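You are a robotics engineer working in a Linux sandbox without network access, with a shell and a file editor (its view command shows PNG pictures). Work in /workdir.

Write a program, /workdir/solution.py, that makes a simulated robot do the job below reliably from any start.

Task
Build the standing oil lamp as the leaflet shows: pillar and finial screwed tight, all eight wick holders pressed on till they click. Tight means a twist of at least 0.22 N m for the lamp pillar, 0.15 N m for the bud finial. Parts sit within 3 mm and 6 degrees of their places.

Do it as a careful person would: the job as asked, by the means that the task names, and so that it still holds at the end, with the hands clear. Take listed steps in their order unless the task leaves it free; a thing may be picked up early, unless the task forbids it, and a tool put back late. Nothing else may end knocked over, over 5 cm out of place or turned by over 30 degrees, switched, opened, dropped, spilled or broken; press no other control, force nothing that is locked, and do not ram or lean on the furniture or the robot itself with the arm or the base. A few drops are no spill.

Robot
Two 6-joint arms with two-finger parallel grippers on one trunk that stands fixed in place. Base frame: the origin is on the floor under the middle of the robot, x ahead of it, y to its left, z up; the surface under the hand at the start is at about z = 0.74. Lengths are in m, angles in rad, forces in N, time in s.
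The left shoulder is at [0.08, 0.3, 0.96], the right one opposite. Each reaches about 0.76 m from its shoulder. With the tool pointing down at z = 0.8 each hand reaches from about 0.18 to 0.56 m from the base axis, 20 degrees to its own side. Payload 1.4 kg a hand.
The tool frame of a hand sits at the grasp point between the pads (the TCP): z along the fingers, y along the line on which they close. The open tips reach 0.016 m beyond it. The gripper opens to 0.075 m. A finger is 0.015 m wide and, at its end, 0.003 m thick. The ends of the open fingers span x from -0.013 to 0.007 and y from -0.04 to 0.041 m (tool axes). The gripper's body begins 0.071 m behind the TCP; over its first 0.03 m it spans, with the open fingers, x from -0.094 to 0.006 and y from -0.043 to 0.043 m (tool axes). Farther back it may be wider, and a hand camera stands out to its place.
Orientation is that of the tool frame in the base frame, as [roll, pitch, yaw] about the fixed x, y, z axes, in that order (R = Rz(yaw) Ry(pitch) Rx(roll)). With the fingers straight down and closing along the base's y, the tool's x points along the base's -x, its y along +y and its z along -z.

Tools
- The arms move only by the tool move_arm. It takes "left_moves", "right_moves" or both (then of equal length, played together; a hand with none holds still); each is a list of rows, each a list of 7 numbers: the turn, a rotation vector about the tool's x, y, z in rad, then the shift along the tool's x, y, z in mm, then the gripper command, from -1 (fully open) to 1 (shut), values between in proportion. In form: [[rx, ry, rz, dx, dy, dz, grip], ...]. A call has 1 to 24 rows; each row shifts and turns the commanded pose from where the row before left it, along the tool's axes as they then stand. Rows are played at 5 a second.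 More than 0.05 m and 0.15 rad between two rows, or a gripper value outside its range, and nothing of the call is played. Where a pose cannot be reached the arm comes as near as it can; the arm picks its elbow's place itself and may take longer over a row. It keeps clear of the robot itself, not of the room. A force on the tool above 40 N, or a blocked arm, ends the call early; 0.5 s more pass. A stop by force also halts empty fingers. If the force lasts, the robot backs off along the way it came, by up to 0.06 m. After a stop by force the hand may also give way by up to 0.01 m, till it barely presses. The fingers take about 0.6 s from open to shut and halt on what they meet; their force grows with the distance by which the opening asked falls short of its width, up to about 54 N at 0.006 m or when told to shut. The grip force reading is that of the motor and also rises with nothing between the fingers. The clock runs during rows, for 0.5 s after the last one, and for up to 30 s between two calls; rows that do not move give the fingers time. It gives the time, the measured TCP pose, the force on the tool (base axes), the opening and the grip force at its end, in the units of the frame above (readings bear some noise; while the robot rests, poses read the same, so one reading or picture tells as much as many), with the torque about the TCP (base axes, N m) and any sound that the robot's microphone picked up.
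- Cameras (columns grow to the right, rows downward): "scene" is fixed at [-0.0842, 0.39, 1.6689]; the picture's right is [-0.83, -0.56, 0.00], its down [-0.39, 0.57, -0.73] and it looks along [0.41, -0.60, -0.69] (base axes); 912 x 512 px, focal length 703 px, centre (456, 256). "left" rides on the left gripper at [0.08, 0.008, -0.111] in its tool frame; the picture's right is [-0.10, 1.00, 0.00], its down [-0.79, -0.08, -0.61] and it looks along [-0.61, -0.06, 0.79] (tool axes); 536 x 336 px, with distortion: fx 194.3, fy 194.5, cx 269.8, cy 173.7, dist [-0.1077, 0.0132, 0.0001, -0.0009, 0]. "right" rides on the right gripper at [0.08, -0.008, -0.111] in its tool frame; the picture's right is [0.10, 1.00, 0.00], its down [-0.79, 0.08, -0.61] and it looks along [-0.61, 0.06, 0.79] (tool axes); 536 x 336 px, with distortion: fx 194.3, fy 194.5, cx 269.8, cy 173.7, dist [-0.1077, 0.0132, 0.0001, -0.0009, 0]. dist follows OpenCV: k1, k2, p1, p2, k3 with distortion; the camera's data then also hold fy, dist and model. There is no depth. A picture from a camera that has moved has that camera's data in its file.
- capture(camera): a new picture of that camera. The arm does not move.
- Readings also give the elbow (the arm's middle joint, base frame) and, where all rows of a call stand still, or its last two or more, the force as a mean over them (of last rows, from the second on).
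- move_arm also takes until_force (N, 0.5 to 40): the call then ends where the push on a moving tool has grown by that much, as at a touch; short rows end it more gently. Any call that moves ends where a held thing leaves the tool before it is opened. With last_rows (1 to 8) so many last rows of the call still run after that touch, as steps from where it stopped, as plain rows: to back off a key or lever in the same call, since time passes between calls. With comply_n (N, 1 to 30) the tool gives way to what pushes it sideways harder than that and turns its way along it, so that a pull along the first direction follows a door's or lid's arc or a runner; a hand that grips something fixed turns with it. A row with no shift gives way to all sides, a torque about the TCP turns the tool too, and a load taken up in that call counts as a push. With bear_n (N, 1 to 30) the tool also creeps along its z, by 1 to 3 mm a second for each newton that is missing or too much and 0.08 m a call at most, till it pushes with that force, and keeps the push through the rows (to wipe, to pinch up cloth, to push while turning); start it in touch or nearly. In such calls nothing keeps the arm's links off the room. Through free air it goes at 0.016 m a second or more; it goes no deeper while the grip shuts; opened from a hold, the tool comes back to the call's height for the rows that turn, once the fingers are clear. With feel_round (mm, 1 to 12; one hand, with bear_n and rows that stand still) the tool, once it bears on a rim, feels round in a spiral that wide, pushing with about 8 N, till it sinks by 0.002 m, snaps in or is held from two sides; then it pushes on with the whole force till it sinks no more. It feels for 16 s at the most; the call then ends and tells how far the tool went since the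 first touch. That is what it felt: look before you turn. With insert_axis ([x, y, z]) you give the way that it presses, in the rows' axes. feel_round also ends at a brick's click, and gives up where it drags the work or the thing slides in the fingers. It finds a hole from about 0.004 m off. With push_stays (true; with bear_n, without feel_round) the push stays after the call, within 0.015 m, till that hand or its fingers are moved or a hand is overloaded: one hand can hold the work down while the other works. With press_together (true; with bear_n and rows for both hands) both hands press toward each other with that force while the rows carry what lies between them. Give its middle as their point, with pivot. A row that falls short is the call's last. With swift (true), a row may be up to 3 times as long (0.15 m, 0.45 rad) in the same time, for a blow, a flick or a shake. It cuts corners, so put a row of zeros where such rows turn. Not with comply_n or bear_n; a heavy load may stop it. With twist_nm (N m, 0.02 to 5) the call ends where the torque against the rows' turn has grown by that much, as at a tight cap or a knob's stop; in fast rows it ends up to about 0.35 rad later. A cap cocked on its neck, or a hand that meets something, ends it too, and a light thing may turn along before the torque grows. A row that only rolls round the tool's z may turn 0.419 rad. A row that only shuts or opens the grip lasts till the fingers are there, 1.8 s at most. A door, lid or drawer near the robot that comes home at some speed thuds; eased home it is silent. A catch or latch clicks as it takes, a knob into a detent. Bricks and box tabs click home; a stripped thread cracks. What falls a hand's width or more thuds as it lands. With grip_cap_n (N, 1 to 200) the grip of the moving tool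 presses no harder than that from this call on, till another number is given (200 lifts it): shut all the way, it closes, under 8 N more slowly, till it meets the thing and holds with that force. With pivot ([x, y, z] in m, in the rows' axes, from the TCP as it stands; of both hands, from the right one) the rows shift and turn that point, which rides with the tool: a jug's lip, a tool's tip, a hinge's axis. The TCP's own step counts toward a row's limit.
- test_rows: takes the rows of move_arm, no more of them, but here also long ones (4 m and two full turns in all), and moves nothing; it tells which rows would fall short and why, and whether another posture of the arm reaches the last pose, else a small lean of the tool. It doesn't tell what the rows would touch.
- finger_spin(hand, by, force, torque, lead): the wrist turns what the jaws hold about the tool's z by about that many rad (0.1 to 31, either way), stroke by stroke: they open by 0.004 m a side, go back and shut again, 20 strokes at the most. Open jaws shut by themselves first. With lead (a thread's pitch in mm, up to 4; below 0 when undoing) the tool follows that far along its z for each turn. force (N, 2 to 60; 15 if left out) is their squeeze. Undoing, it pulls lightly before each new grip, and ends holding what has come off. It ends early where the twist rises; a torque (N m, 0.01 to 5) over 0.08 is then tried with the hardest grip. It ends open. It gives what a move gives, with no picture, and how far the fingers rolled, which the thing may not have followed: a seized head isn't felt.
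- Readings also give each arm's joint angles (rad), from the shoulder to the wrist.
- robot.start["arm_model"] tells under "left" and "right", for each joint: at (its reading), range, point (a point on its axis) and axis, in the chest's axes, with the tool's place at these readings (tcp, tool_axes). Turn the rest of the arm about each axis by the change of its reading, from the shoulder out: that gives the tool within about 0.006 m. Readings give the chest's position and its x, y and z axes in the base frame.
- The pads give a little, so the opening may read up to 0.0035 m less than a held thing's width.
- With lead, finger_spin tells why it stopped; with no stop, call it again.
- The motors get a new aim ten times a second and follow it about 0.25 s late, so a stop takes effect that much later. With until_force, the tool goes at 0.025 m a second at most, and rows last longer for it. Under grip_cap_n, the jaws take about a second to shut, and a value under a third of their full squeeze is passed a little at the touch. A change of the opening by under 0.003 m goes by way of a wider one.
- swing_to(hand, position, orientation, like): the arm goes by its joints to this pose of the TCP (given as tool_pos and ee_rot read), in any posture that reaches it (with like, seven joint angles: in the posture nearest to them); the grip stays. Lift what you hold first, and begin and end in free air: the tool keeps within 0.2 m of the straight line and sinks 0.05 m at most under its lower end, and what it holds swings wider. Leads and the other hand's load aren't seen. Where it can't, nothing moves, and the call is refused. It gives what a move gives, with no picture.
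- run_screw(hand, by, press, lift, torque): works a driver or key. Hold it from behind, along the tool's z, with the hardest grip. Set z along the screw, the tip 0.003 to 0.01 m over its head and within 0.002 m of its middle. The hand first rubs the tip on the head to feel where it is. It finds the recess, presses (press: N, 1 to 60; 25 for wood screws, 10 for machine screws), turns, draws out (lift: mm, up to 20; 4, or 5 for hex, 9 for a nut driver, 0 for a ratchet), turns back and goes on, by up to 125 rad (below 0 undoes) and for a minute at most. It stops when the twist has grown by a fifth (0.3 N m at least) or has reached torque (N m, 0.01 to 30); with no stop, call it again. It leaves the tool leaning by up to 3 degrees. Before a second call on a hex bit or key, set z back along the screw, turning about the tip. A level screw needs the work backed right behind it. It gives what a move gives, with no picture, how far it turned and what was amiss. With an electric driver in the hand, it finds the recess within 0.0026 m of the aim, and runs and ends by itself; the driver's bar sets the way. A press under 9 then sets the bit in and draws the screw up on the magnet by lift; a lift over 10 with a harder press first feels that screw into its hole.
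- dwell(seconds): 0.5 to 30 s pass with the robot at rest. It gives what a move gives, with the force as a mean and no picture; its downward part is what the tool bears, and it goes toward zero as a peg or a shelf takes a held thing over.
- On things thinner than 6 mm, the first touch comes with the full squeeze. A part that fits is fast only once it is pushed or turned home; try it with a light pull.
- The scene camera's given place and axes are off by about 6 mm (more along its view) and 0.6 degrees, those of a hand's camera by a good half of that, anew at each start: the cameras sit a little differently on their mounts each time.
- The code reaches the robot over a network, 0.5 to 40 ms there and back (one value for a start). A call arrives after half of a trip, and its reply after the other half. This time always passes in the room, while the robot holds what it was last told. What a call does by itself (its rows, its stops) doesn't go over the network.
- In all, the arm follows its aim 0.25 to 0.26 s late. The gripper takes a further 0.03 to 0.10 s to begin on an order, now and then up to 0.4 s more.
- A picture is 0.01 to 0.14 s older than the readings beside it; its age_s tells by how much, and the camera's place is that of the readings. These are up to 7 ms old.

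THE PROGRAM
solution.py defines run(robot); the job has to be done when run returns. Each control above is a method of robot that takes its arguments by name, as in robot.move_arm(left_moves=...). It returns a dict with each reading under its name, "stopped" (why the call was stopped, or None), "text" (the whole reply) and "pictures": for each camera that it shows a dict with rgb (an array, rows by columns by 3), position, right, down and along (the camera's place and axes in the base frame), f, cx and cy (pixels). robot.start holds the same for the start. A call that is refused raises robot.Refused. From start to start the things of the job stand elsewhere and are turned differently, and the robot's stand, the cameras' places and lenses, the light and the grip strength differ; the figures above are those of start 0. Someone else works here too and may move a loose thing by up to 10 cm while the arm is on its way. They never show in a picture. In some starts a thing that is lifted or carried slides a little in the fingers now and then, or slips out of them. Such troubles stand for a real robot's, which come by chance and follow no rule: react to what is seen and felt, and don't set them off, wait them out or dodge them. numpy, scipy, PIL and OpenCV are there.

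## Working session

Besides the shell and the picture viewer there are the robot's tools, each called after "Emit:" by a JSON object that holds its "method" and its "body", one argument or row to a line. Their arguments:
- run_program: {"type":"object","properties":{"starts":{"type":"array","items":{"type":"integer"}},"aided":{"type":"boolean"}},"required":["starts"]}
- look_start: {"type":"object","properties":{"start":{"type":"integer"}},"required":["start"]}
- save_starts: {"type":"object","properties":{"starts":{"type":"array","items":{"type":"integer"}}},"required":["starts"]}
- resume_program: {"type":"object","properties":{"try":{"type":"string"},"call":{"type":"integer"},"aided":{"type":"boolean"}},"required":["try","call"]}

Start 0 reads:
time_s: 0.0
left_tool_pos: [0.3087, 0.3017, 1.0067]
left_ee_rot: [3.135, 0.007, 3.133]
left_wrist_force: [-1.0, 0.9, 0.3]
left_wrist_torque: [0.01, 0.0, 0.02]
left_finger_gap: 0.0749
left_grip_force: 0.1
left_joint angles: [0.0, 0.077, 0.0, 1.639, 1.421, 1.578, -0.009]
left_elbow: [0.1021, 0.2994, 1.2202]
right_tool_pos: [0.2505, -0.3517, 1.0085]
right_ee_rot: [3.136, 0.007, -3.133]
right_wrist_force: [0.1, -0.2, -0.6]
right_wrist_torque: [-0.01, -0.01, 0.0]
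right_finger_gap: 0.0749
right_grip_force: 0.0
right_joint angles: [-0.22, -0.12, 0.0, 1.824, 1.433, 1.564, -0.229]
right_elbow: [0.047, -0.2989, 1.2208]
chest position: [-0.0002, 0.0001, 0.9601]
chest axes: [[1.0, 0.0, 0.0], [0.0, 1.0, 0.0], [0.0, 0.0, 1.0]]
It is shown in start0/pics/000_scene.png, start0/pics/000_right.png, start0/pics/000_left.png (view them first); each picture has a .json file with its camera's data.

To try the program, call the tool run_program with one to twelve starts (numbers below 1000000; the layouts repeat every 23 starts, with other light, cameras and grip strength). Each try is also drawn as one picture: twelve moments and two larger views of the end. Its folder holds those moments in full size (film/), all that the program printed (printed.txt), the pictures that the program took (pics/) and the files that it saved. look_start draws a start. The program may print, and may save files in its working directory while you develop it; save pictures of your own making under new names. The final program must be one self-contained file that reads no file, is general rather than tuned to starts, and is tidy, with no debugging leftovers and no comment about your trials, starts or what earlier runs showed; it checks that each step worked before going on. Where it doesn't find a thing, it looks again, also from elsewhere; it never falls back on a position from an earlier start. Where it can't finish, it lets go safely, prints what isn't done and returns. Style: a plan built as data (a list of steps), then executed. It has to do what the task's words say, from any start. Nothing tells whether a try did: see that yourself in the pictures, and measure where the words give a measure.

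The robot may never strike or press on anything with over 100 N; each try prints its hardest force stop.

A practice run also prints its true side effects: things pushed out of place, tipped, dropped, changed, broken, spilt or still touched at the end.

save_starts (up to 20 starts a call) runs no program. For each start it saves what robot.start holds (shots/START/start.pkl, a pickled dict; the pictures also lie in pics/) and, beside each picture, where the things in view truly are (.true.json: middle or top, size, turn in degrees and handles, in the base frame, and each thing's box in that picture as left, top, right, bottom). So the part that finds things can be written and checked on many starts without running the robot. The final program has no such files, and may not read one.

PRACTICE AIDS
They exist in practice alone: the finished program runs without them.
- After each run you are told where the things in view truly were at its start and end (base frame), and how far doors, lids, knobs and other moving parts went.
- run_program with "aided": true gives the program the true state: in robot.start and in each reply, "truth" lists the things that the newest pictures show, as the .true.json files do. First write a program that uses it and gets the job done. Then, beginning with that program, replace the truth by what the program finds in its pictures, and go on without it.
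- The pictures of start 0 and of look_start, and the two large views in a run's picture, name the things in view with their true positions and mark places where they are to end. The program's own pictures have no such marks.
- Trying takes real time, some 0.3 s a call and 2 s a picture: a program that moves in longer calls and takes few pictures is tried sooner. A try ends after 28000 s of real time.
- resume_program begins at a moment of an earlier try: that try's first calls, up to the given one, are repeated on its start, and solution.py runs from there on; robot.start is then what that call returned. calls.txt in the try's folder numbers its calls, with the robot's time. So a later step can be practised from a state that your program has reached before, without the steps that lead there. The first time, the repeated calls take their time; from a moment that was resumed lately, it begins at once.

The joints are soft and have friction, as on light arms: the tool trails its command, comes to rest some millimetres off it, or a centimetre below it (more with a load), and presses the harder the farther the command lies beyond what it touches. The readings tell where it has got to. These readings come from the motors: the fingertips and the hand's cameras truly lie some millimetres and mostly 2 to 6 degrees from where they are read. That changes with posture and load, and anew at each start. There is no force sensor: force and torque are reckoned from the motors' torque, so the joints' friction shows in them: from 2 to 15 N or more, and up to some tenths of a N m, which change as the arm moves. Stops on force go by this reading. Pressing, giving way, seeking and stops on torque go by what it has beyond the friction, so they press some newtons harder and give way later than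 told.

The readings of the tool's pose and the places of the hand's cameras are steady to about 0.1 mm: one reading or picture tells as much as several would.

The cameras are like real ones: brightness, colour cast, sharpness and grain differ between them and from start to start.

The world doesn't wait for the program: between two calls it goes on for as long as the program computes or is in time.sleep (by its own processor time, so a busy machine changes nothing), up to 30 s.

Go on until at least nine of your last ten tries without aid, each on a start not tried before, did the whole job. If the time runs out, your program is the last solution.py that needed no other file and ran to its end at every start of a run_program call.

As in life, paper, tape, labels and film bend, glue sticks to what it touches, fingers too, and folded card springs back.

```bash
cd /workdir; ls -laR . | head -50; for f in start0/pics/*.json; do echo $f; cat $f; echo; done; nproc; free -g; python3 -c "import cv2, scipy, numpy; print(cv2.__version__, scipy.__version__, numpy.__version__)"
```

```text
.:
total 16
drwxr-xr-x  4 agent agent 4096 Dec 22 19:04 .
drwxr-xr-x 22 root  root  4096 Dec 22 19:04 ..
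drwxr-xr-x  2 agent agent 4096 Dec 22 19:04 pics
drwxr-xr-x  3 agent agent 4096 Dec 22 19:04 start0

./pics:
total 8
drwxr-xr-x 2 agent agent 4096 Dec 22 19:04 .
drwxr-xr-x 4 agent agent 4096 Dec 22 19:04 ..

./start0:
total 12
drwxr-xr-x 3 agent agent 4096 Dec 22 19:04 .
drwxr-xr-x 4 agent agent 4096 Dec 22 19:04 ..
drwxr-xr-x 2 agent agent 4096 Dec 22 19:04 pics

./start0/pics:
total 1124
drwxr-xr-x 2 agent agent   4096 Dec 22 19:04 .
drwxr-xr-x 3 agent agent   4096 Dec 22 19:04 ..
-rw-r--r-- 1 agent agent    278 Jan  1  1970 000_left.json
-rw-r--r-- 1 agent agent 232949 Jan  1  1970 000_left.png
-rw-r--r-- 1 agent agent    274 Jan  1  1970 000_right.json
-rw-r--r-- 1 agent agent 250297 Jan  1  1970 000_right.png
-rw-r--r-- 1 agent agent    197 Jan  1  1970 000_scene.json
-rw-r--r-- 1 agent agent 639977 Jan  1  1970 000_scene.png
start0/pics/000_left.json
{"position": [0.2282, 0.3101, 1.1173], "right": [0.1069, 0.9942, 0.0086], "down": [0.7818, -0.0894, 0.6171], "along": [0.6143, -0.0592, -0.7868], "f": 194.3, "cx": 269.8, "cy": 173.7, "fy": 194.5, "dist": [-0.1077, 0.0132, 0.0001, -0.0009, 0], "model": "radial", "age_s": 0.082}
start0/pics/000_right.json
{"position": [0.1708, -0.3606, 1.1184], "right": [-0.1064, 0.9943, 0.0053], "down": [0.7816, 0.0803, 0.6187], "along": [0.6147, 0.07, -0.7857], "f": 194.3, "cx": 269.8, "cy": 173.7, "fy": 194.5, "dist": [-0.1077, 0.0132, 0.0001, -0.0009, 0], "model": "radial", "age_s": 0.1}
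start0/pics/000_scene.json
{"position": [-0.0842, 0.39, 1.6689], "right": [-0.8251, -0.565, 0.0], "down": [-0.3875, 0.5659, -0.7277], "along": [0.4112, -0.6004, -0.6859], "f": 703.4, "cx": 456.0, "cy": 256.0, "age_s": 0.105}
2
               total        used        free      shared  buff/cache   available
Mem:               3           0           3           0           0           3
Swap:              0           0           0
4.12.0 1.16.1 2.3.5
```

View /workdir/start0/pics/000_scene.png

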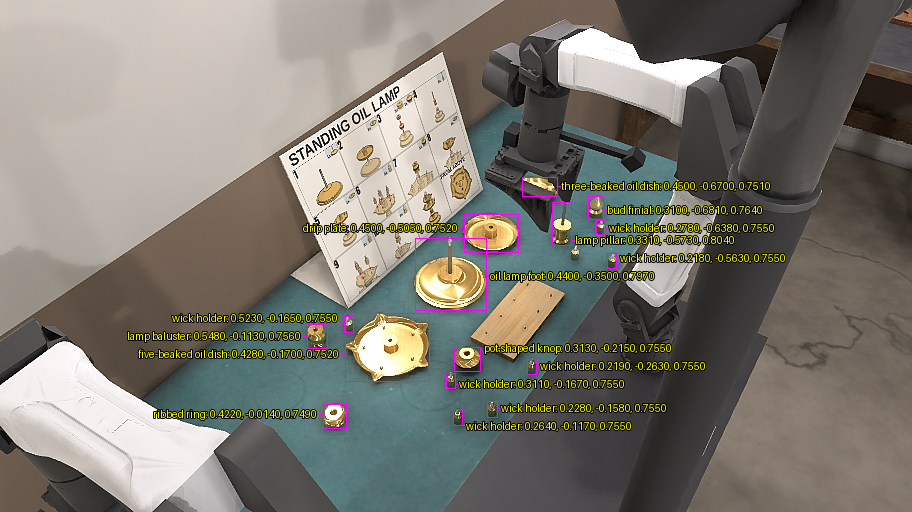

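View /workdir/start0/pics/000_right.png

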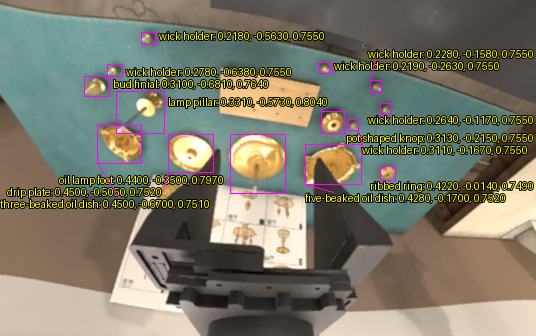

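View /workdir/start0/pics/000_left.png

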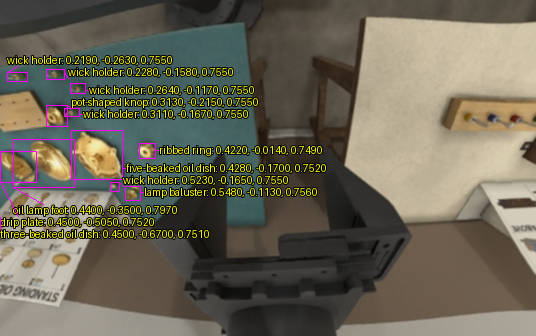

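Emit:
{"method": "save_starts", "body": {
  "starts": [0,1,2,3,4,5,6,7,8,9,10,11]
}}

```text
shots/0: start.pkl, pics/000_scene.true.json, pics/000_right.true.json, pics/000_left.true.json
shots/1: start.pkl, pics/000_scene.true.json, pics/000_right.true.json, pics/000_left.true.json
shots/2: start.pkl, pics/000_scene.true.json, pics/000_right.true.json, pics/000_left.true.json
shots/3: start.pkl, pics/000_scene.true.json, pics/000_right.true.json, pics/000_left.true.json
shots/4: start.pkl, pics/000_scene.true.json, pics/000_right.true.json, pics/000_left.true.json
shots/5: start.pkl, pics/000_scene.true.json, pics/000_right.true.json, pics/000_left.true.json
shots/6: start.pkl, pics/000_scene.true.json, pics/000_right.true.json, pics/000_left.true.json
shots/7: start.pkl, pics/000_scene.true.json, pics/000_right.true.json, pics/000_left.true.json
shots/8: start.pkl, pics/000_scene.true.json, pics/000_right.true.json, pics/000_left.true.json
shots/9: start.pkl, pics/000_scene.true.json, pics/000_right.true.json, pics/000_left.true.json
shots/10: start.pkl, pics/000_scene.true.json, pics/000_right.true.json, pics/000_left.true.json
shots/11: start.pkl, pics/000_scene.true.json, pics/000_right.true.json, pics/000_left.true.json
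```

Emit:
{"method": "look_start", "body": {
  "start": 1
}}

```text
time_s: 0.0
left_tool_pos: [0.271, 0.0455, 1.0092]
left_ee_rot: [-3.138, 0.01, 3.131]
left_wrist_force: [-0.2, 0.6, 0.1]
left_wrist_torque: [-0.02, -0.01, 0.0]
left_finger_gap: 0.0751
left_grip_force: 0.0
left_joint angles: [0.787, 0.346, 0.0, 1.299, 1.487, 1.576, 0.777]
left_elbow: [0.1371, 0.2204, 1.207]
right_tool_pos: [0.2319, -0.4855, 1.033]
right_ee_rot: [-3.13, 0.0, 3.135]
right_wrist_force: [-0.2, -0.2, -0.5]
right_wrist_torque: [-0.01, -0.03, 0.03]
right_finger_gap: 0.0749
right_grip_force: 0.2
right_joint angles: [-0.705, 0.059, 0.0, 1.553, 1.522, 1.58, -0.698]
right_elbow: [0.0877, -0.3232, 1.225]
chest position: [0.0001, -0.0, 0.9601]
chest axes: [[1.0, 0.0002, 0.0], [-0.0002, 1.0, 0.0], [0.0, 0.0, 1.0]]
pictures: runs/002_start1/pics/000_scene.png, runs/002_start1/pics/000_right.png, runs/002_start1/pics/000_left.png
```

```bash
cd /workdir; ls -R shots/0 runs; cat shots/0/pics/000_scene.true.json; python3 -c "
import pickle
d=pickle.load(open('shots/0/start.pkl','rb'))
for k,v in d.items():
    if k=='pictures':
        for c,p in v.items(): print(c,{a:(b if a!='rgb' else b.shape) for a,b in p.items()})
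    else: print(k,':',v)
"
```

```text
runs:
002_start1

runs/002_start1:
pics

runs/002_start1/pics:
000_left.json
000_left.png
000_right.json
000_right.png
000_scene.json
000_scene.png

shots/0:
pics
start.pkl

shots/0/pics:
000_left.json
000_left.png
000_left.true.json
000_right.json
000_right.png
000_right.true.json
000_scene.json
000_scene.png
000_scene.true.json
{"time_s": 0.0, "things": [{"name": "oil lamp foot", "centre": [0.44, -0.35, 0.797], "size": [0.13, 0.13, 0.114], "yaw": -81.0, "tilt": 0, "foot_top_z": [0.74, 0.854], "box": [415, 238, 486, 310]}, {"name": "drip plate", "centre": [0.45, -0.505, 0.752], "size": [0.106, 0.106, 0.024], "yaw": -90.0, "tilt": 0, "foot_top_z": [0.74, 0.764], "box": [464, 214, 518, 252]}, {"name": "pot-shaped knop", "centre": [0.313, -0.215, 0.755], "size": [0.043, 0.043, 0.03], "yaw": 178.0, "tilt": 0, "foot_top_z": [0.74, 0.77], "box": [454, 347, 480, 371]}, {"name": "ribbed ring", "centre": [0.422, -0.014, 0.749], "size": [0.035, 0.035, 0.018], "yaw": -72.0, "tilt": 0, "foot_top_z": [0.74, 0.758], "box": [323, 404, 346, 428]}, {"name": "five-beaked oil dish", "centre": [0.428, -0.17, 0.752], "size": [0.145, 0.139, 0.024], "yaw": -90.0, "tilt": 0, "foot_top_z": [0.74, 0.764], "box": [345, 313, 429, 381]}, {"name": "lamp baluster", "centre": [0.548, -0.113, 0.756], "size": [0.032, 0.032, 0.032], "yaw": -40.0, "tilt": 0, "foot_top_z": [0.74, 0.772], "box": [307, 324, 327, 348]}, {"name": "three-beaked oil dish", "centre": [0.45, -0.67, 0.751], "size": [0.101, 0.103, 0.022], "yaw": 86.0, "tilt": 0, "foot_top_z": [0.74, 0.762], "box": [522, 177, 557, 196]}, {"name": "lamp pillar", "centre": [0.331, -0.573, 0.804], "size": [0.034, 0.034, 0.128], "yaw": -10.0, "tilt": 0, "foot_top_z": [0.74, 0.868], "box": [552, 202, 571, 245]}, {"name":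 "bud finial", "centre": [0.31, -0.681, 0.764], "size": [0.027, 0.027, 0.048], "yaw": 163.0, "tilt": 0, "foot_top_z": [0.74, 0.788], "box": [588, 196, 603, 219]}, {"name": "wick holder", "centre": [0.219, -0.263, 0.755], "size": [0.014, 0.014, 0.031], "yaw": -85.0, "tilt": 0, "foot_top_z": [0.74, 0.771], "box": [527, 359, 536, 374]}, {"name": "wick holder", "centre": [0.218, -0.563, 0.755], "size": [0.014, 0.014, 0.031], "yaw": 172.0, "tilt": 0, "foot_top_z": [0.74, 0.771], "box": [607, 253, 616, 268]}, {"name": "wick holder", "centre": [0.228, -0.158, 0.755], "size": [0.014, 0.014, 0.031], "yaw": 114.0, "tilt": 0, "foot_top_z": [0.74, 0.771], "box": [487, 401, 497, 417]}, {"name": "wick holder", "centre": [0.278, -0.638, 0.755], "size": [0.014, 0.014, 0.031], "yaw": 111.0, "tilt": 0, "foot_top_z": [0.74, 0.771], "box": [596, 220, 605, 234]}, {"name": "wick holder", "centre": [0.523, -0.165, 0.755], "size": [0.014, 0.014, 0.031], "yaw": -111.0, "tilt": 0, "foot_top_z": [0.74, 0.771], "box": [344, 316, 353, 332]}, {"name": "wick holder", "centre": [0.264, -0.117, 0.755], "size": [0.014, 0.014, 0.031], "yaw": -75.0, "tilt": 0, "foot_top_z": [0.74, 0.771], "box": [453, 409, 462, 425]}, {"name": "wick holder", "centre": [0.311, -0.167, 0.755], "size": [0.014, 0.014, 0.031], "yaw": -170.0, "tilt": 0, "foot_top_z": [0.74, 0.771], "box": [446, 373, 455, 388]}]}stopped : None
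text : time_s: 0.0
left_tool_pos: [0.3087, 0.3017, 1.0067]
left_ee_rot: [3.135, 0.007, 3.133]
left_wrist_force: [-1.0, 0.9, 0.3]
left_wrist_torque: [0.01, 0.0, 0.02]
left_finger_gap: 0.0749
left_grip_force: 0.1
left_joint angles: [0.0, 0.077, 0.0, 1.639, 1.421, 1.578, -0.009]
left_elbow: [0.1021, 0.2994, 1.2202]
right_tool_pos: [0.2505, -0.3517, 1.0085]
right_ee_rot: [3.136, 0.007, -3.133]
right_wrist_force: [0.1, -0.2, -0.6]
right_wrist_torque: [-0.01, -0.01, 0.0]
right_finger_gap: 0.0749
right_grip_force: 0.0
right_joint angles: [-0.22, -0.12, 0.0, 1.824, 1.433, 1.564, -0.229]
right_elbow: [0.047, -0.2989, 1.2208]
chest position: [-0.0002, 0.0001, 0.9601]
chest axes: [[1.0, 0.0, 0.0], [0.0, 1.0, 0.0], [0.0, 0.0, 1.0]]
time_s : 0.0
left_tool_pos : [0.3087, 0.3017, 1.0067]
left_ee_rot : [3.135, 0.007, 3.133]
left_wrist_force : [-1.0, 0.9, 0.3]
left_wrist_torque : [0.01, 0.0, 0.02]
left_finger_gap : 0.0749
left_grip_force : 0.1
left_joint angles : [0.0, 0.077, 0.0, 1.639, 1.421, 1.578, -0.009]
left_elbow : [0.1021, 0.2994, 1.2202]
right_tool_pos : [0.2505, -0.3517, 1.0085]
right_ee_rot : [3.136, 0.007, -3.133]
right_wrist_force : [0.1, -0.2, -0.6]
right_wrist_torque : [-0.01, -0.01, 0.0]
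right_finger_gap : 0.0749
right_grip_force : 0.0
right_joint angles : [-0.22, -0.12, 0.0, 1.824, 1.433, 1.564, -0.229]
right_elbow : [0.047, -0.2989, 1.2208]
chest position : [-0.0002, 0.0001, 0.9601]
chest axes : [[1.0, 0.0, 0.0], [0.0, 1.0, 0.0], [0.0, 0.0, 1.0]]
scene {'position': array([-0.0842,  0.39  ,  1.6689]), 'right': array([-0.8251, -0.565 ,  0.    ]), 'down': array([-0.3875,  0.5659, -0.7277]), 'along': array([ 0.4112, -0.6004, -0.6859]), 'f': 703.4, 'cx': 456.0, 'cy': 256.0, 'age_s': 0.105, 'rgb': (512, 912, 3)}
right {'position': array([ 0.1708, -0.3606,  1.1184]), 'right': array([-0.1064,  0.9943,  0.0053]), 'down': array([0.7816, 0.0803, 0.6187]), 'along': array([ 0.6147,  0.07  , -0.7857]), 'f': 194.3, 'cx': 269.8, 'cy': 173.7, 'fy': 194.5, 'dist': array([-1.077e-01,  1.320e-02,  1.000e-04, -9.000e-04,  0.000e+00]), 'model': 'radial', 'age_s': 0.1, 'rgb': (336, 536, 3)}
left {'position': array([0.2282, 0.3101, 1.1173]), 'right': array([0.1069, 0.9942, 0.0086]), 'down': array([ 0.7818, -0.0894,  0.6171]), 'along': array([ 0.6143, -0.0592, -0.7868]), 'f': 194.3, 'cx': 269.8, 'cy': 173.7, 'fy': 194.5, 'dist': array([-1.077e-01,  1.320e-02,  1.000e-04, -9.000e-04,  0.000e+00]), 'model': 'radial', 'age_s': 0.082, 'rgb': (336, 536, 3)}
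arm_model : {'left': {'at': [-0.00035, 0.07679, 0.0, 1.63817, 1.42035, 1.5776, -0.00925], 'range': [[-2.58309, 3.01942], [-1.53589, 2.05949], [0.0, 0.0], [0.03491, 3.05433], [-1.53589, 1.53589], [0.03491, 3.10669], [-2.05949, 2.05949]], 'point': [[0.06, 0.3, -0.0409], [0.08, 0.3, 0.0], [0.08, 0.3, 0.0], [0.1003, 0.3, 0.2632], [0.3513, 0.3001, 0.2874], [0.3913, 0.3001, 0.2136], [0.352, 0.3004, 0.1781]], 'axis': [[0.0, 0.0, -1.0], [-0.0004, 1.0, 0.0], [0.0, 0.0, 0.0], [-0.0004, 1.0, 0.0], [-0.0004, 1.0, 0.0], [1.0, 0.0004, 0.0062], [-0.0062, -0.0068, 1.0]], 'slides': [False, False, False, False, False, False, False], 'tcp': [0.3088, 0.3016, 0.0468], 'tool_axes': [[-0.9999, 0.0089, -0.0061], [0.0088, 0.9999, 0.0069], [0.0062, 0.0068, -1.0]]}, 'right': {'at': [-0.21956, -0.12078, 0.0, 1.82422, 1.43274, 1.56399, -0.22881], 'range': [[-2.58309, 3.01942], [-1.53589, 2.05949], [0.0, 0.0], [0.03491, 3.05433], [-1.53589, 1.53589], [0.03491, 3.10669], [-2.05949, 2.05949]], 'point': [[0.06, -0.3, -0.0409], [0.0795, -0.3043, 0.0], [0.0795, -0.3043, 0.0], [0.0485, -0.2974, 0.2621], [0.2932, -0.352, 0.2892], [0.3322, -0.3608, 0.2154], [0.2939, -0.352, 0.1799]], 'axis': [[0.0, 0.0, 1.0], [0.2179, 0.976, 0.0], [0.0, 0.0, 0.0], [0.2179, 0.976, 0.0], [0.2179, 0.976, 0.0], [-0.976, 0.2179, -0.0054], [0.0068, 0.0055, -1.0]], 'slides': [False, False, False, False, False, False, False], 'tcp': [0.2507, -0.3516, 0.0486], 'tool_axes': [[-0.9999, -0.0092, -0.0068], [-0.0092, 0.9999, 0.0054], [0.0068, 0.0055, -1.0]]}}
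```

View /workdir/runs/002_start1/pics/000_scene.png

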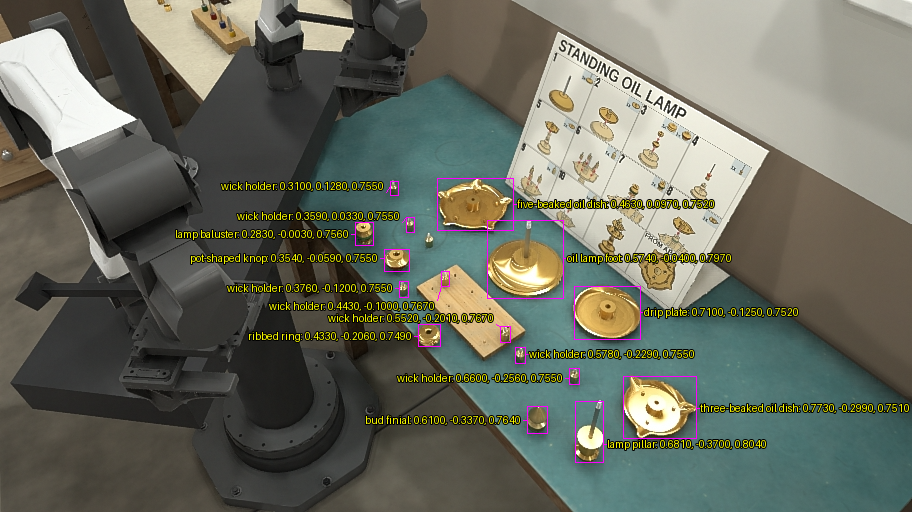

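View /workdir/shots/0/pics/000_scene.png

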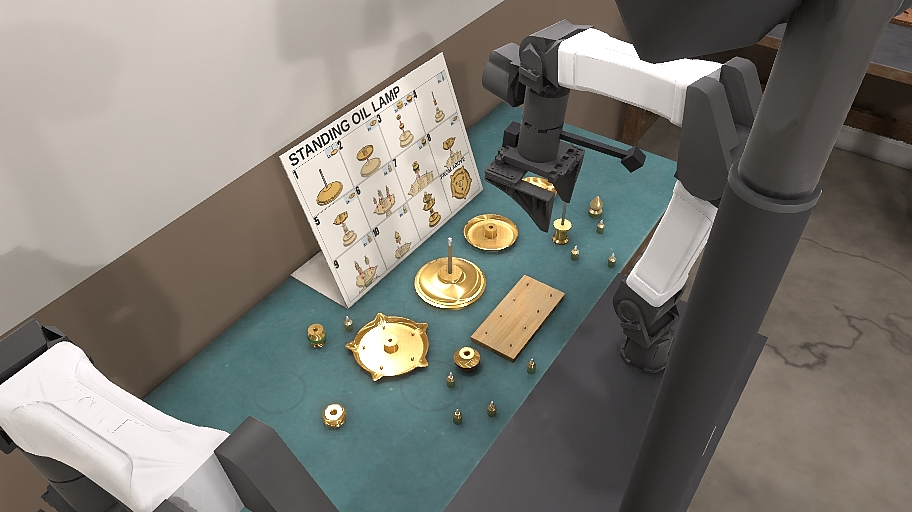

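Emit:
{"method": "save_starts", "body": {
  "starts": [12,13,14,15,16,17,18,19,20,21,22]
}}

```text
shots/12: start.pkl, pics/000_scene.true.json, pics/000_right.true.json, pics/000_left.true.json
shots/13: start.pkl, pics/000_scene.true.json, pics/000_right.true.json, pics/000_left.true.json
shots/14: start.pkl, pics/000_scene.true.json, pics/000_right.true.json, pics/000_left.true.json
shots/15: start.pkl, pics/000_scene.true.json, pics/000_right.true.json, pics/000_left.true.json
shots/16: start.pkl, pics/000_scene.true.json, pics/000_right.true.json, pics/000_left.true.json
shots/17: start.pkl, pics/000_scene.true.json, pics/000_right.true.json, pics/000_left.true.json
shots/18: start.pkl, pics/000_scene.true.json, pics/000_right.true.json, pics/000_left.true.json
shots/19: start.pkl, pics/000_scene.true.json, pics/000_right.true.json, pics/000_left.true.json
shots/20: start.pkl, pics/000_scene.true.json, pics/000_right.true.json, pics/000_left.true.json
shots/21: start.pkl, pics/000_scene.true.json, pics/000_right.true.json, pics/000_left.true.json
shots/22: start.pkl, pics/000_scene.true.json, pics/000_right.true.json, pics/000_left.true.json
```

```bash
cd /workdir; mkdir -p view; python3 -c "
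import cv2, numpy as np
for g in range(2):
    ims=[]
    for s in range(g*6,g*6+6):
        im=cv2.imread(f'shots/{s}/pics/000_scene.png'); cv2.putText(im,str(s),(10,30),0,1,(0,0,255),2); ims.append(im)
    cv2.imwrite(f'view/all{g}.png',np.vstack([np.hstack(ims[i:i+2]) for i in (0,2,4)]))
im=cv2.imread('shots/1/pics/000_scene.png')
src=np.float32([[558,32],[768,150],[680,312],[495,207]]); dst=np.float32([[0,0],[1400,0],[1400,1100],[0,1100]])
cv2.imwrite('view/leaf1.png',cv2.warpPerspective(im,cv2.getPerspectiveTransform(src,dst),(1400,1100),flags=cv2.INTER_CUBIC))
"
```

```text
(no output)
```

View /workdir/view/all0.png

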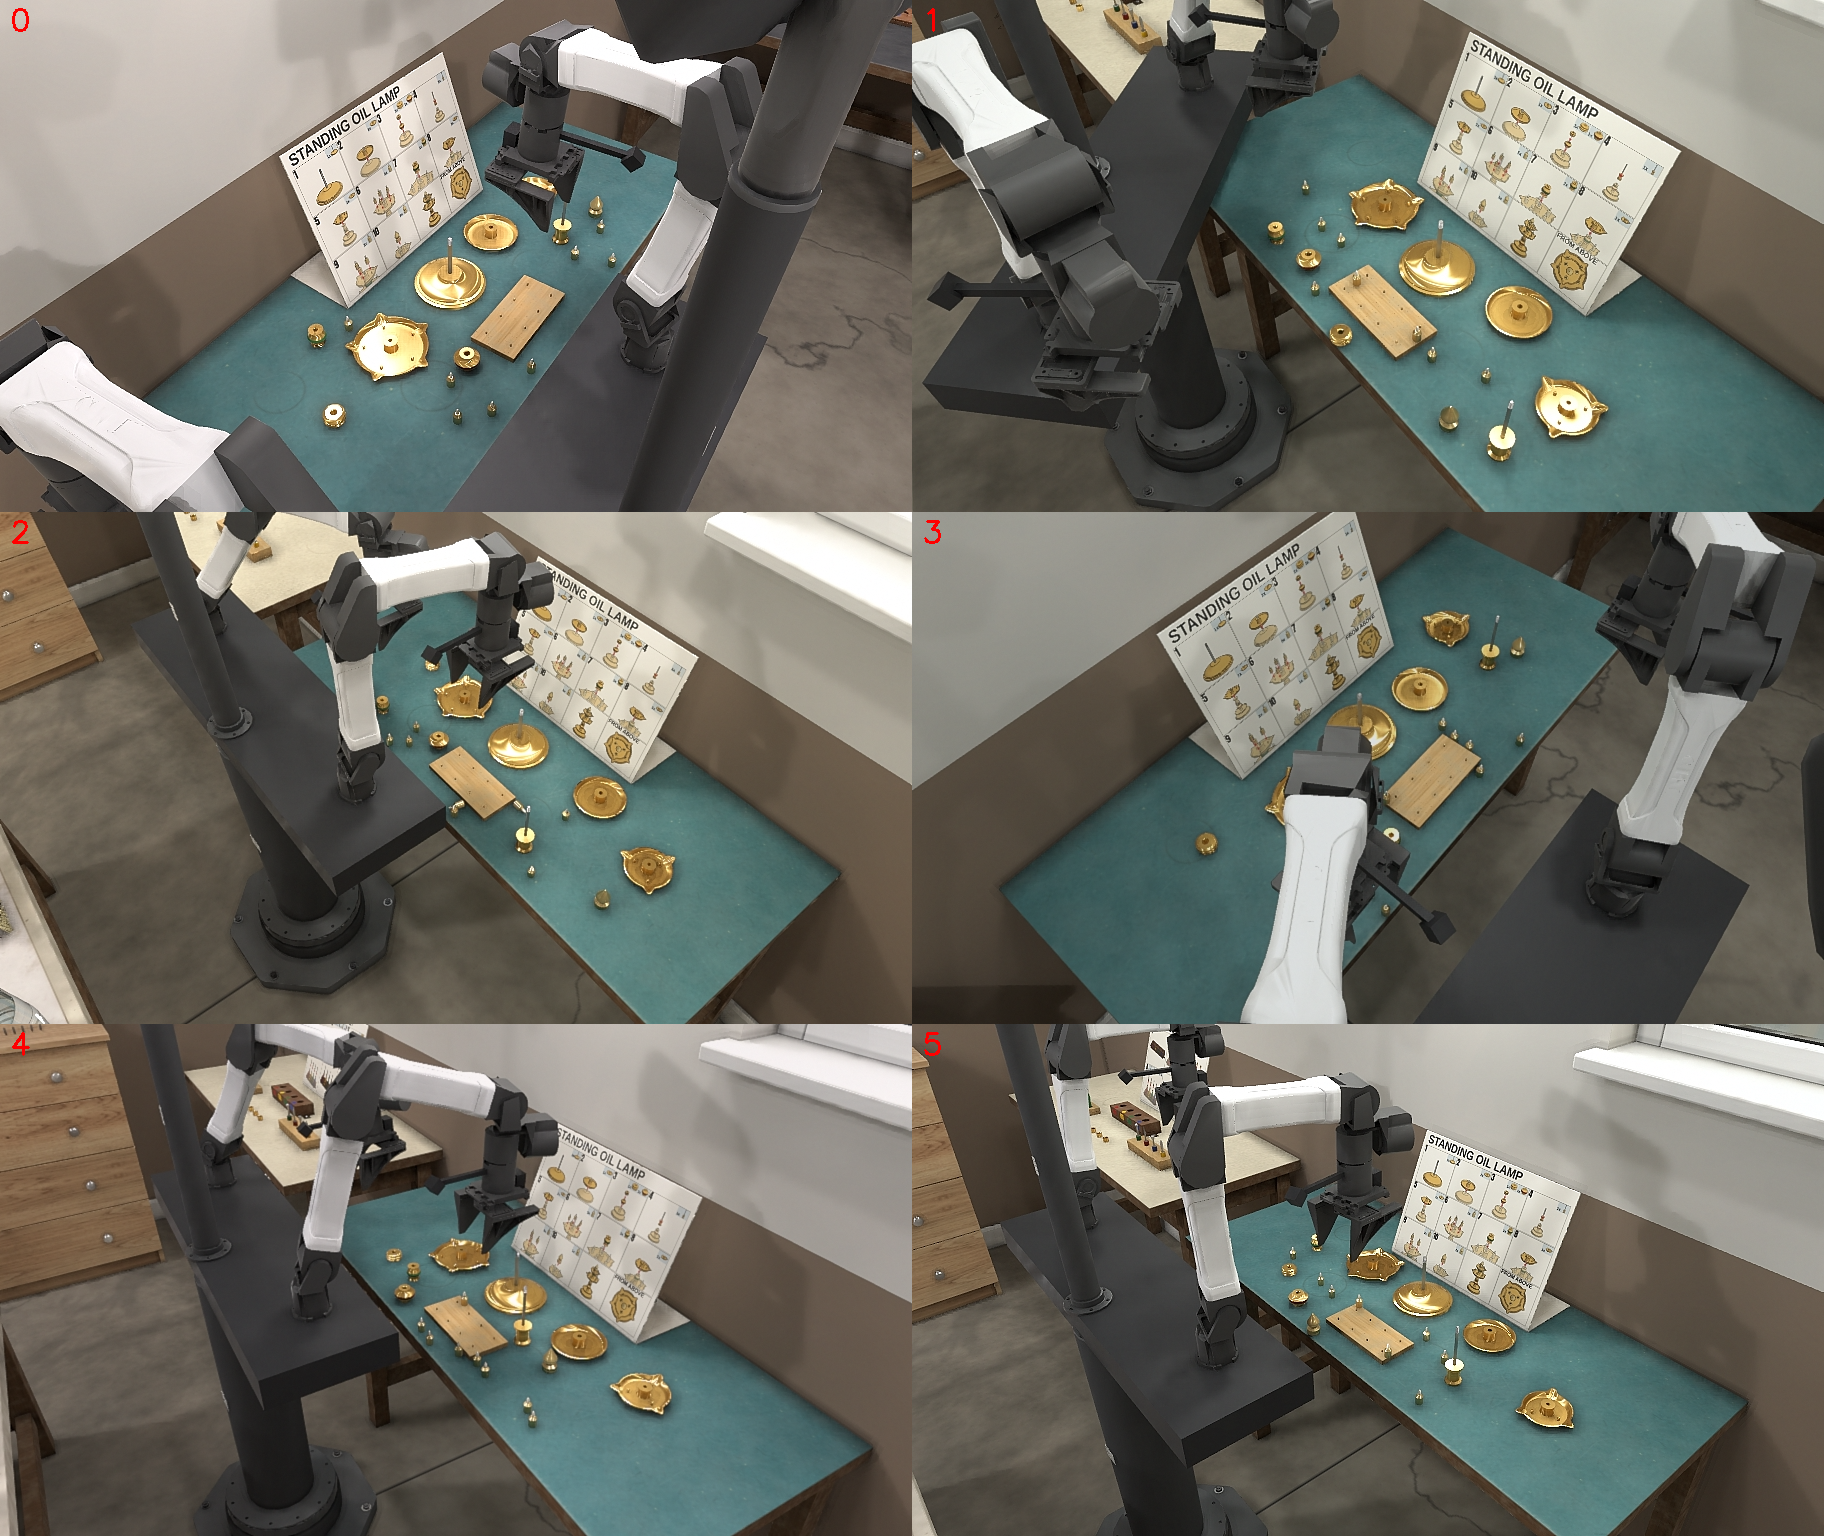

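View /workdir/view/all1.png

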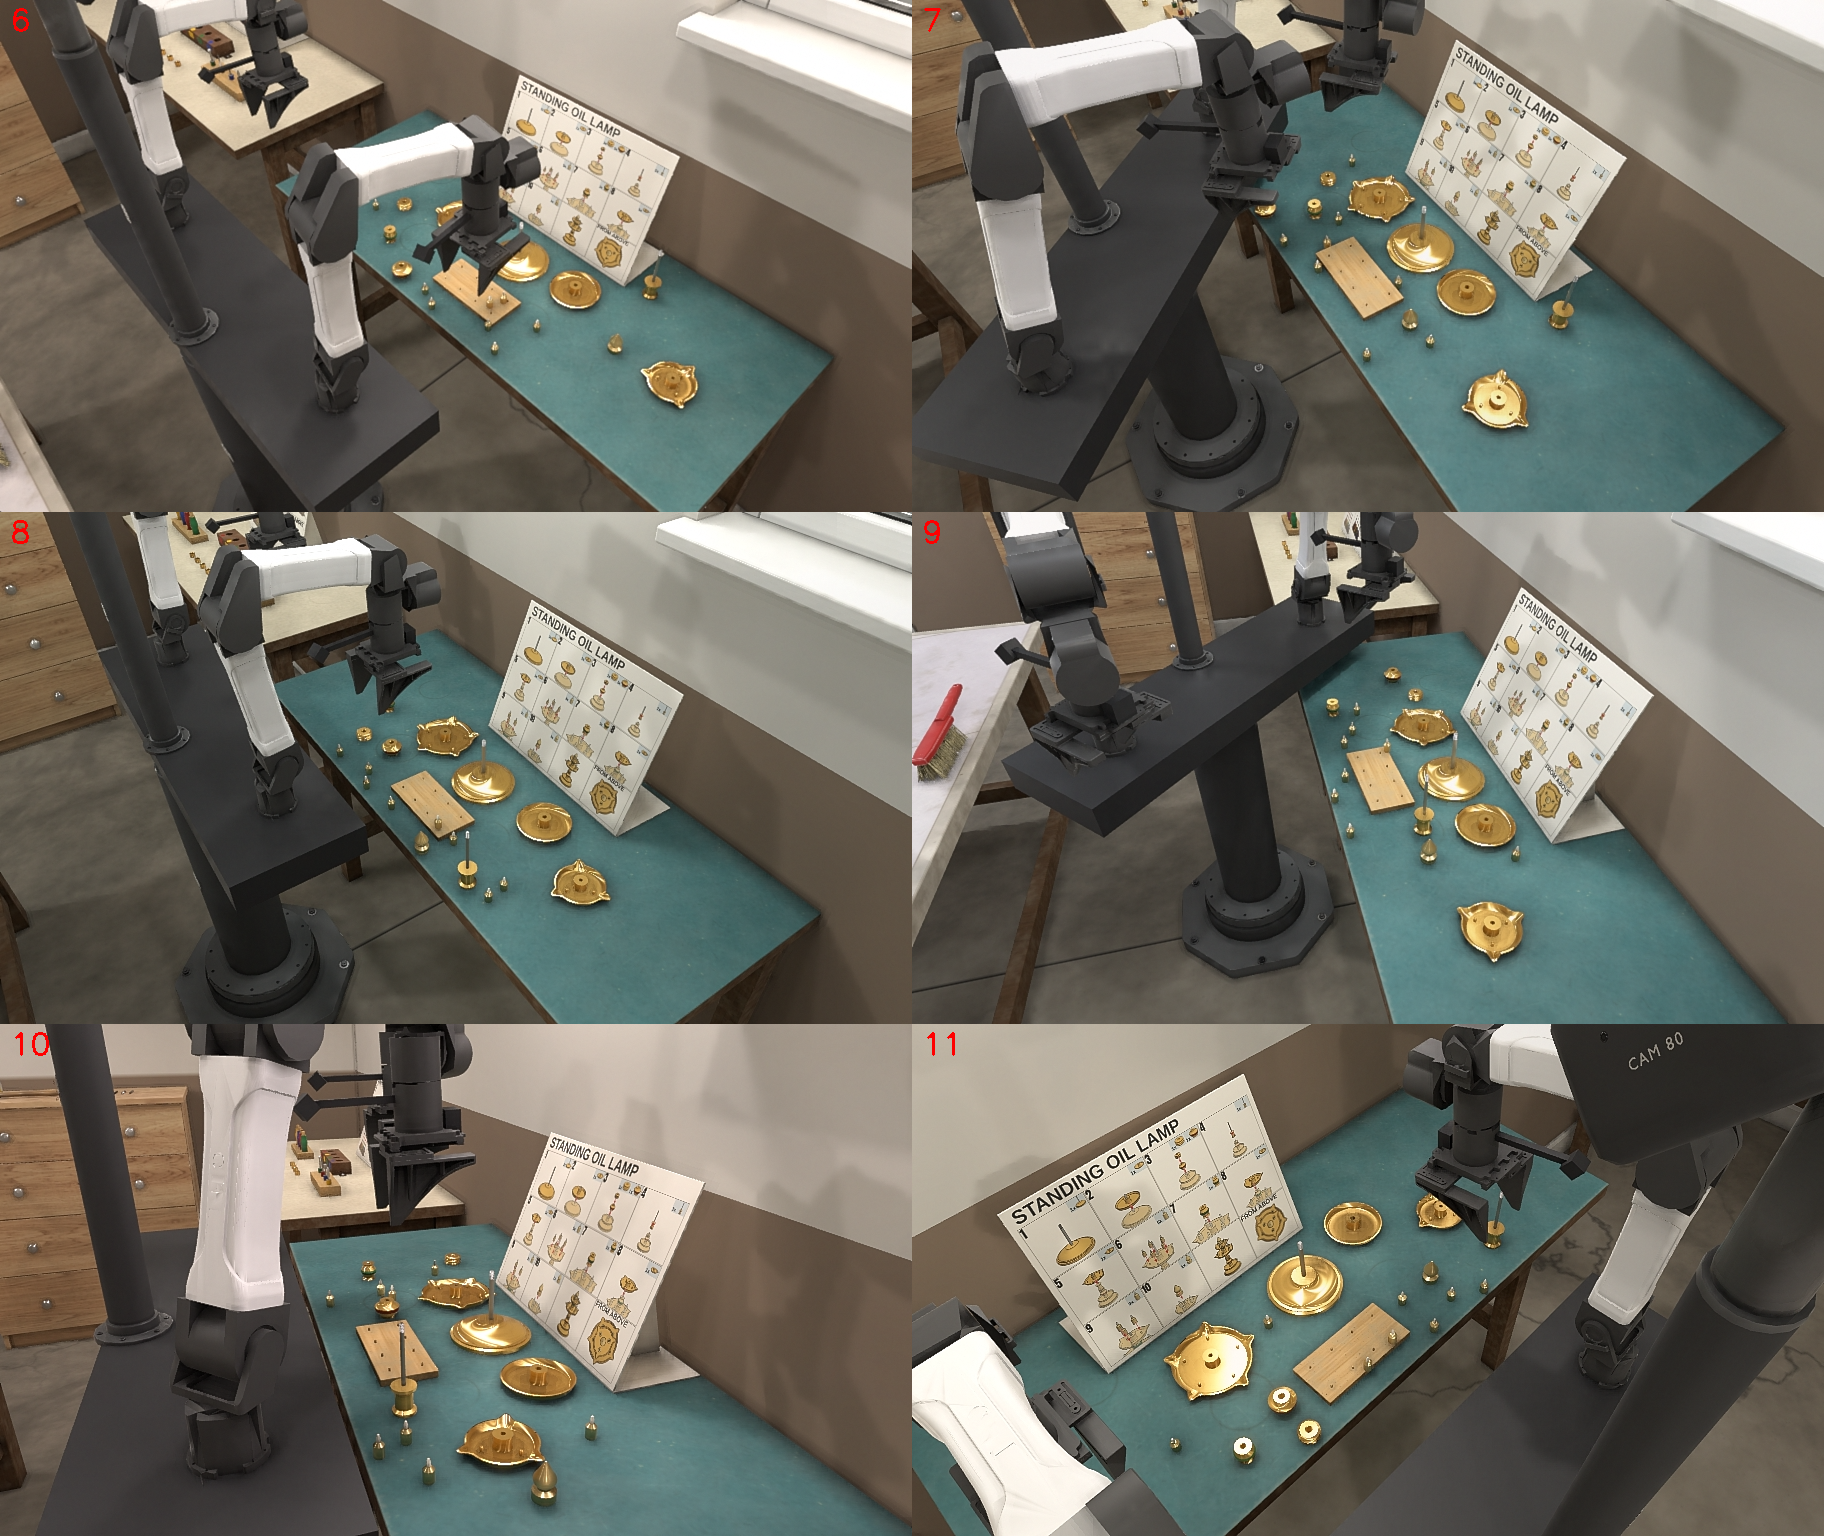

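View /workdir/view/leaf1.png

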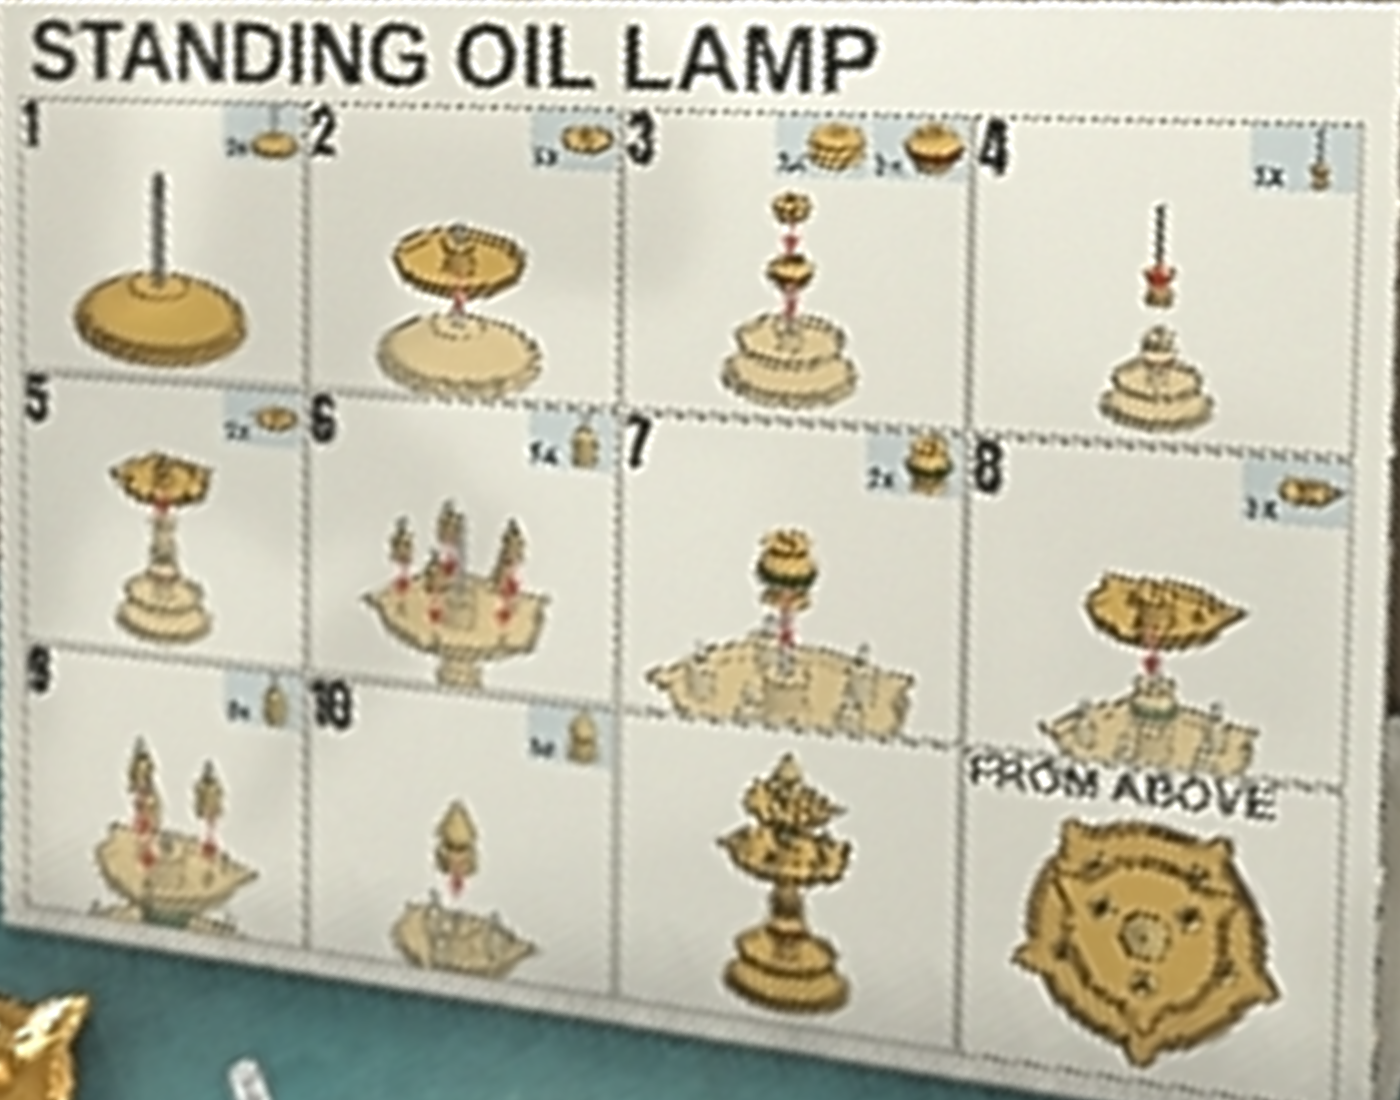

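```bash
cd /workdir; cat > tab.py <<'E'
import json,pickle,numpy as np
def truth(s):
    T={}
    for c in ('scene','right','left'):
        for t in json.load(open(f'shots/{s}/pics/000_{c}.true.json'))['things']:
            T[(t['name'],tuple(t['centre']))]=t
    return list(T.values())
if __name__=='__main__':
  for s in range(23):
    d=pickle.load(open(f'shots/{s}/start.pkl','rb'))
    T=truth(s)
    f=[t for t in T if t['name']=='oil lamp foot'][0]
    dl=[np.hypot(t['centre'][0]-.06,t['centre'][1]-.3) for t in T]; dr=[np.hypot(t['centre'][0]-.06,t['centre'][1]+.3) for t in T]
    print(s,'foot',f['centre'],f['yaw'],'n',len(T),'wicks',sum(t['name']=='wick holder' for t in T),'tilted',[(t['name'][:4],t['tilt']) for t in T if t['tilt']],'footdist L %.2f R %.2f'%(np.hypot(f['centre'][0]-.06,f['centre'][1]-.3),np.hypot(f['centre'][0]-.06,f['centre'][1]+.3)),'maxR %.2f minR %.2f maxL %.2f maxbest %.2f'%(max(dr),min(dr),max(dl),max(np.minimum(dl,dr))), 'cam',np.round(d['pictures']['scene']['position'],2),d['pictures']['scene']['f'], d['chest position'])
  print(set(t['name'] for s in range(23) for t in truth(s)))
E
python3 tab.py
```

```text
0 foot [0.44, -0.35, 0.797] -81.0 n 16 wicks 7 tilted [] footdist L 0.75 R 0.38 maxR 0.54 minR 0.16 maxL 1.05 maxbest 0.54 cam [-0.08  0.39  1.67] 703.4 [-0.0002, 0.0001, 0.9601]
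1 foot [0.574, -0.04, 0.797] -39.0 n 16 wicks 7 tilted [] footdist L 0.62 R 0.58 maxR 0.71 minR 0.36 maxL 0.93 maxbest 0.71 cam [ 0.58 -0.85  1.61] 681.8 [0.0001, -0.0, 0.9601]
2 foot [0.437, -0.334, 0.797] 81.0 n 16 wicks 7 tilted [('wick', 90), ('wick', 90)] footdist L 0.74 R 0.38 maxR 0.56 minR 0.18 maxL 1.08 maxbest 0.56 cam [-0.3  -1.04  1.86] 703.4 [0.0, -0.0001, 0.9601]
3 foot [0.554, -0.35, 0.797] -3.0 n 16 wicks 7 tilted [] footdist L 0.82 R 0.50 maxR 0.64 minR 0.30 maxL 1.10 maxbest 0.64 cam [0.1  0.15 1.65] 614.8 [-0.0002, 0.0, 0.9601]
4 foot [0.49, -0.312, 0.797] -125.0 n 16 wicks 7 tilted [] footdist L 0.75 R 0.43 maxR 0.59 minR 0.21 maxL 1.08 maxbest 0.59 cam [-0.23 -1.31  1.59] 703.4 [-0.0, -0.0001, 0.9599]
5 foot [0.56, -0.289, 0.797] -95.0 n 16 wicks 7 tilted [] footdist L 0.77 R 0.50 maxR 0.58 minR 0.26 maxL 1.07 maxbest 0.58 cam [-0.34 -1.17  1.62] 703.4 [-0.0, -0.0003, 0.96]
6 foot [0.592, -0.206, 0.797] -90.0 n 16 wicks 7 tilted [] footdist L 0.73 R 0.54 maxR 0.68 minR 0.32 maxL 1.06 maxbest 0.68 cam [-0.23 -0.94  1.83] 703.4 [-0.0001, -0.0, 0.9602]
7 foot [0.52, 0.166, 0.797] -45.0 n 16 wicks 7 tilted [] footdist L 0.48 R 0.65 maxR 0.81 minR 0.46 maxL 0.77 maxbest 0.77 cam [ 0.6  -0.59  1.57] 577.7 [-0.0, -0.0001, 0.96]
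8 foot [0.469, -0.353, 0.797] -90.0 n 16 wicks 7 tilted [] footdist L 0.77 R 0.41 maxR 0.54 minR 0.22 maxL 1.06 maxbest 0.54 cam [-0.18 -1.23  1.71] 703.4 [0.0, 0.0, 0.9598]
9 foot [0.567, 0.052, 0.797] -50.0 n 16 wicks 7 tilted [] footdist L 0.56 R 0.62 maxR 0.72 minR 0.39 maxL 0.88 maxbest 0.72 cam [ 0.88 -0.76  1.47] 573.6 [0.0001, -0.0001, 0.9598]
10 foot [0.454, 0.056, 0.797] -93.0 n 16 wicks 7 tilted [] footdist L 0.46 R 0.53 maxR 0.83 minR 0.19 maxL 0.69 maxbest 0.46 cam [ 0.09 -0.81  1.21] 648.4 [-0.0002, 0.0, 0.9599]
11 foot [0.531, -0.164, 0.797] -89.0 n 16 wicks 7 tilted [] footdist L 0.66 R 0.49 maxR 0.60 minR 0.26 maxL 0.86 maxbest 0.52 cam [-0.06  0.27  1.66] 680.5 [0.0001, 0.0, 0.96]
12 foot [0.429, -0.3, 0.797] 80.0 n 16 wicks 7 tilted [] footdist L 0.70 R 0.37 maxR 0.56 minR 0.20 maxL 1.07 maxbest 0.56 cam [-0.05 -1.49  1.37] 703.4 [0.0001, -0.0, 0.9599]
13 foot [0.557, 0.076, 0.797] -49.0 n 16 wicks 7 tilted [] footdist L 0.55 R 0.62 maxR 0.72 minR 0.38 maxL 0.85 maxbest 0.72 cam [ 0.48 -0.91  1.91] 703.4 [0.0, -0.0001, 0.96]
14 foot [0.553, -0.14, 0.797] -82.0 n 16 wicks 7 tilted [] footdist L 0.66 R 0.52 maxR 0.65 minR 0.26 maxL 0.96 maxbest 0.55 cam [ 0.1  -0.7   1.62] 592.2 [-0.0001, -0.0002, 0.9599]
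15 foot [0.494, -0.295, 0.797] -90.0 n 16 wicks 7 tilted [('wick', 90)] footdist L 0.74 R 0.43 maxR 0.55 minR 0.20 maxL 1.03 maxbest 0.55 cam [-0.15  0.39  1.57] 703.4 [0.0001, 0.0, 0.9598]
16 foot [0.551, -0.3, 0.797] -97.0 n 16 wicks 7 tilted [] footdist L 0.78 R 0.49 maxR 0.58 minR 0.26 maxL 1.00 maxbest 0.58 cam [-0.47 -1.16  2.11] 703.4 [-0.0, -0.0001, 0.96]
17 foot [0.441, -0.249, 0.797] -81.0 n 16 wicks 7 tilted [] footdist L 0.67 R 0.38 maxR 0.57 minR 0.17 maxL 1.01 maxbest 0.57 cam [-0.23  0.42  1.53] 703.4 [-0.0, 0.0001, 0.96]
18 foot [0.503, 0.036, 0.797] -47.0 n 16 wicks 7 tilted [] footdist L 0.52 R 0.56 maxR 0.73 minR 0.32 maxL 0.84 maxbest 0.73 cam [ 0.88 -1.    1.65] 703.4 [-0.0001, -0.0001, 0.9601]
19 foot [0.46, 0.057, 0.797] -45.0 n 16 wicks 7 tilted [] footdist L 0.47 R 0.54 maxR 0.68 minR 0.34 maxL 0.81 maxbest 0.68 cam [ 0.41 -0.83  1.48] 703.4 [0.0001, 0.0001, 0.9602]
20 foot [0.515, 0.009, 0.797] 49.0 n 16 wicks 7 tilted [] footdist L 0.54 R 0.55 maxR 0.71 minR 0.33 maxL 0.84 maxbest 0.71 cam [ 0.84 -0.75  1.34] 594.9 [-0.0001, -0.0001, 0.9598]
21 foot [0.561, -0.365, 0.797] -87.0 n 16 wicks 7 tilted [] footdist L 0.83 R 0.51 maxR 0.63 minR 0.26 maxL 1.11 maxbest 0.63 cam [-0.09  0.52  1.97] 703.4 [-0.0, 0.0001, 0.9598]
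22 foot [0.528, -0.042, 0.797] -84.0 n 16 wicks 7 tilted [] footdist L 0.58 R 0.53 maxR 0.75 minR 0.27 maxL 0.80 maxbest 0.53 cam [ 0.16 -0.7   1.58] 548.7 [0.0001, -0.0, 0.96]
{'bud finial', 'wick holder', 'lamp baluster', 'ribbed ring', 'three-beaked oil dish', 'pot-shaped knop', 'lamp pillar', 'drip plate', 'five-beaked oil dish', 'oil lamp foot'}
```

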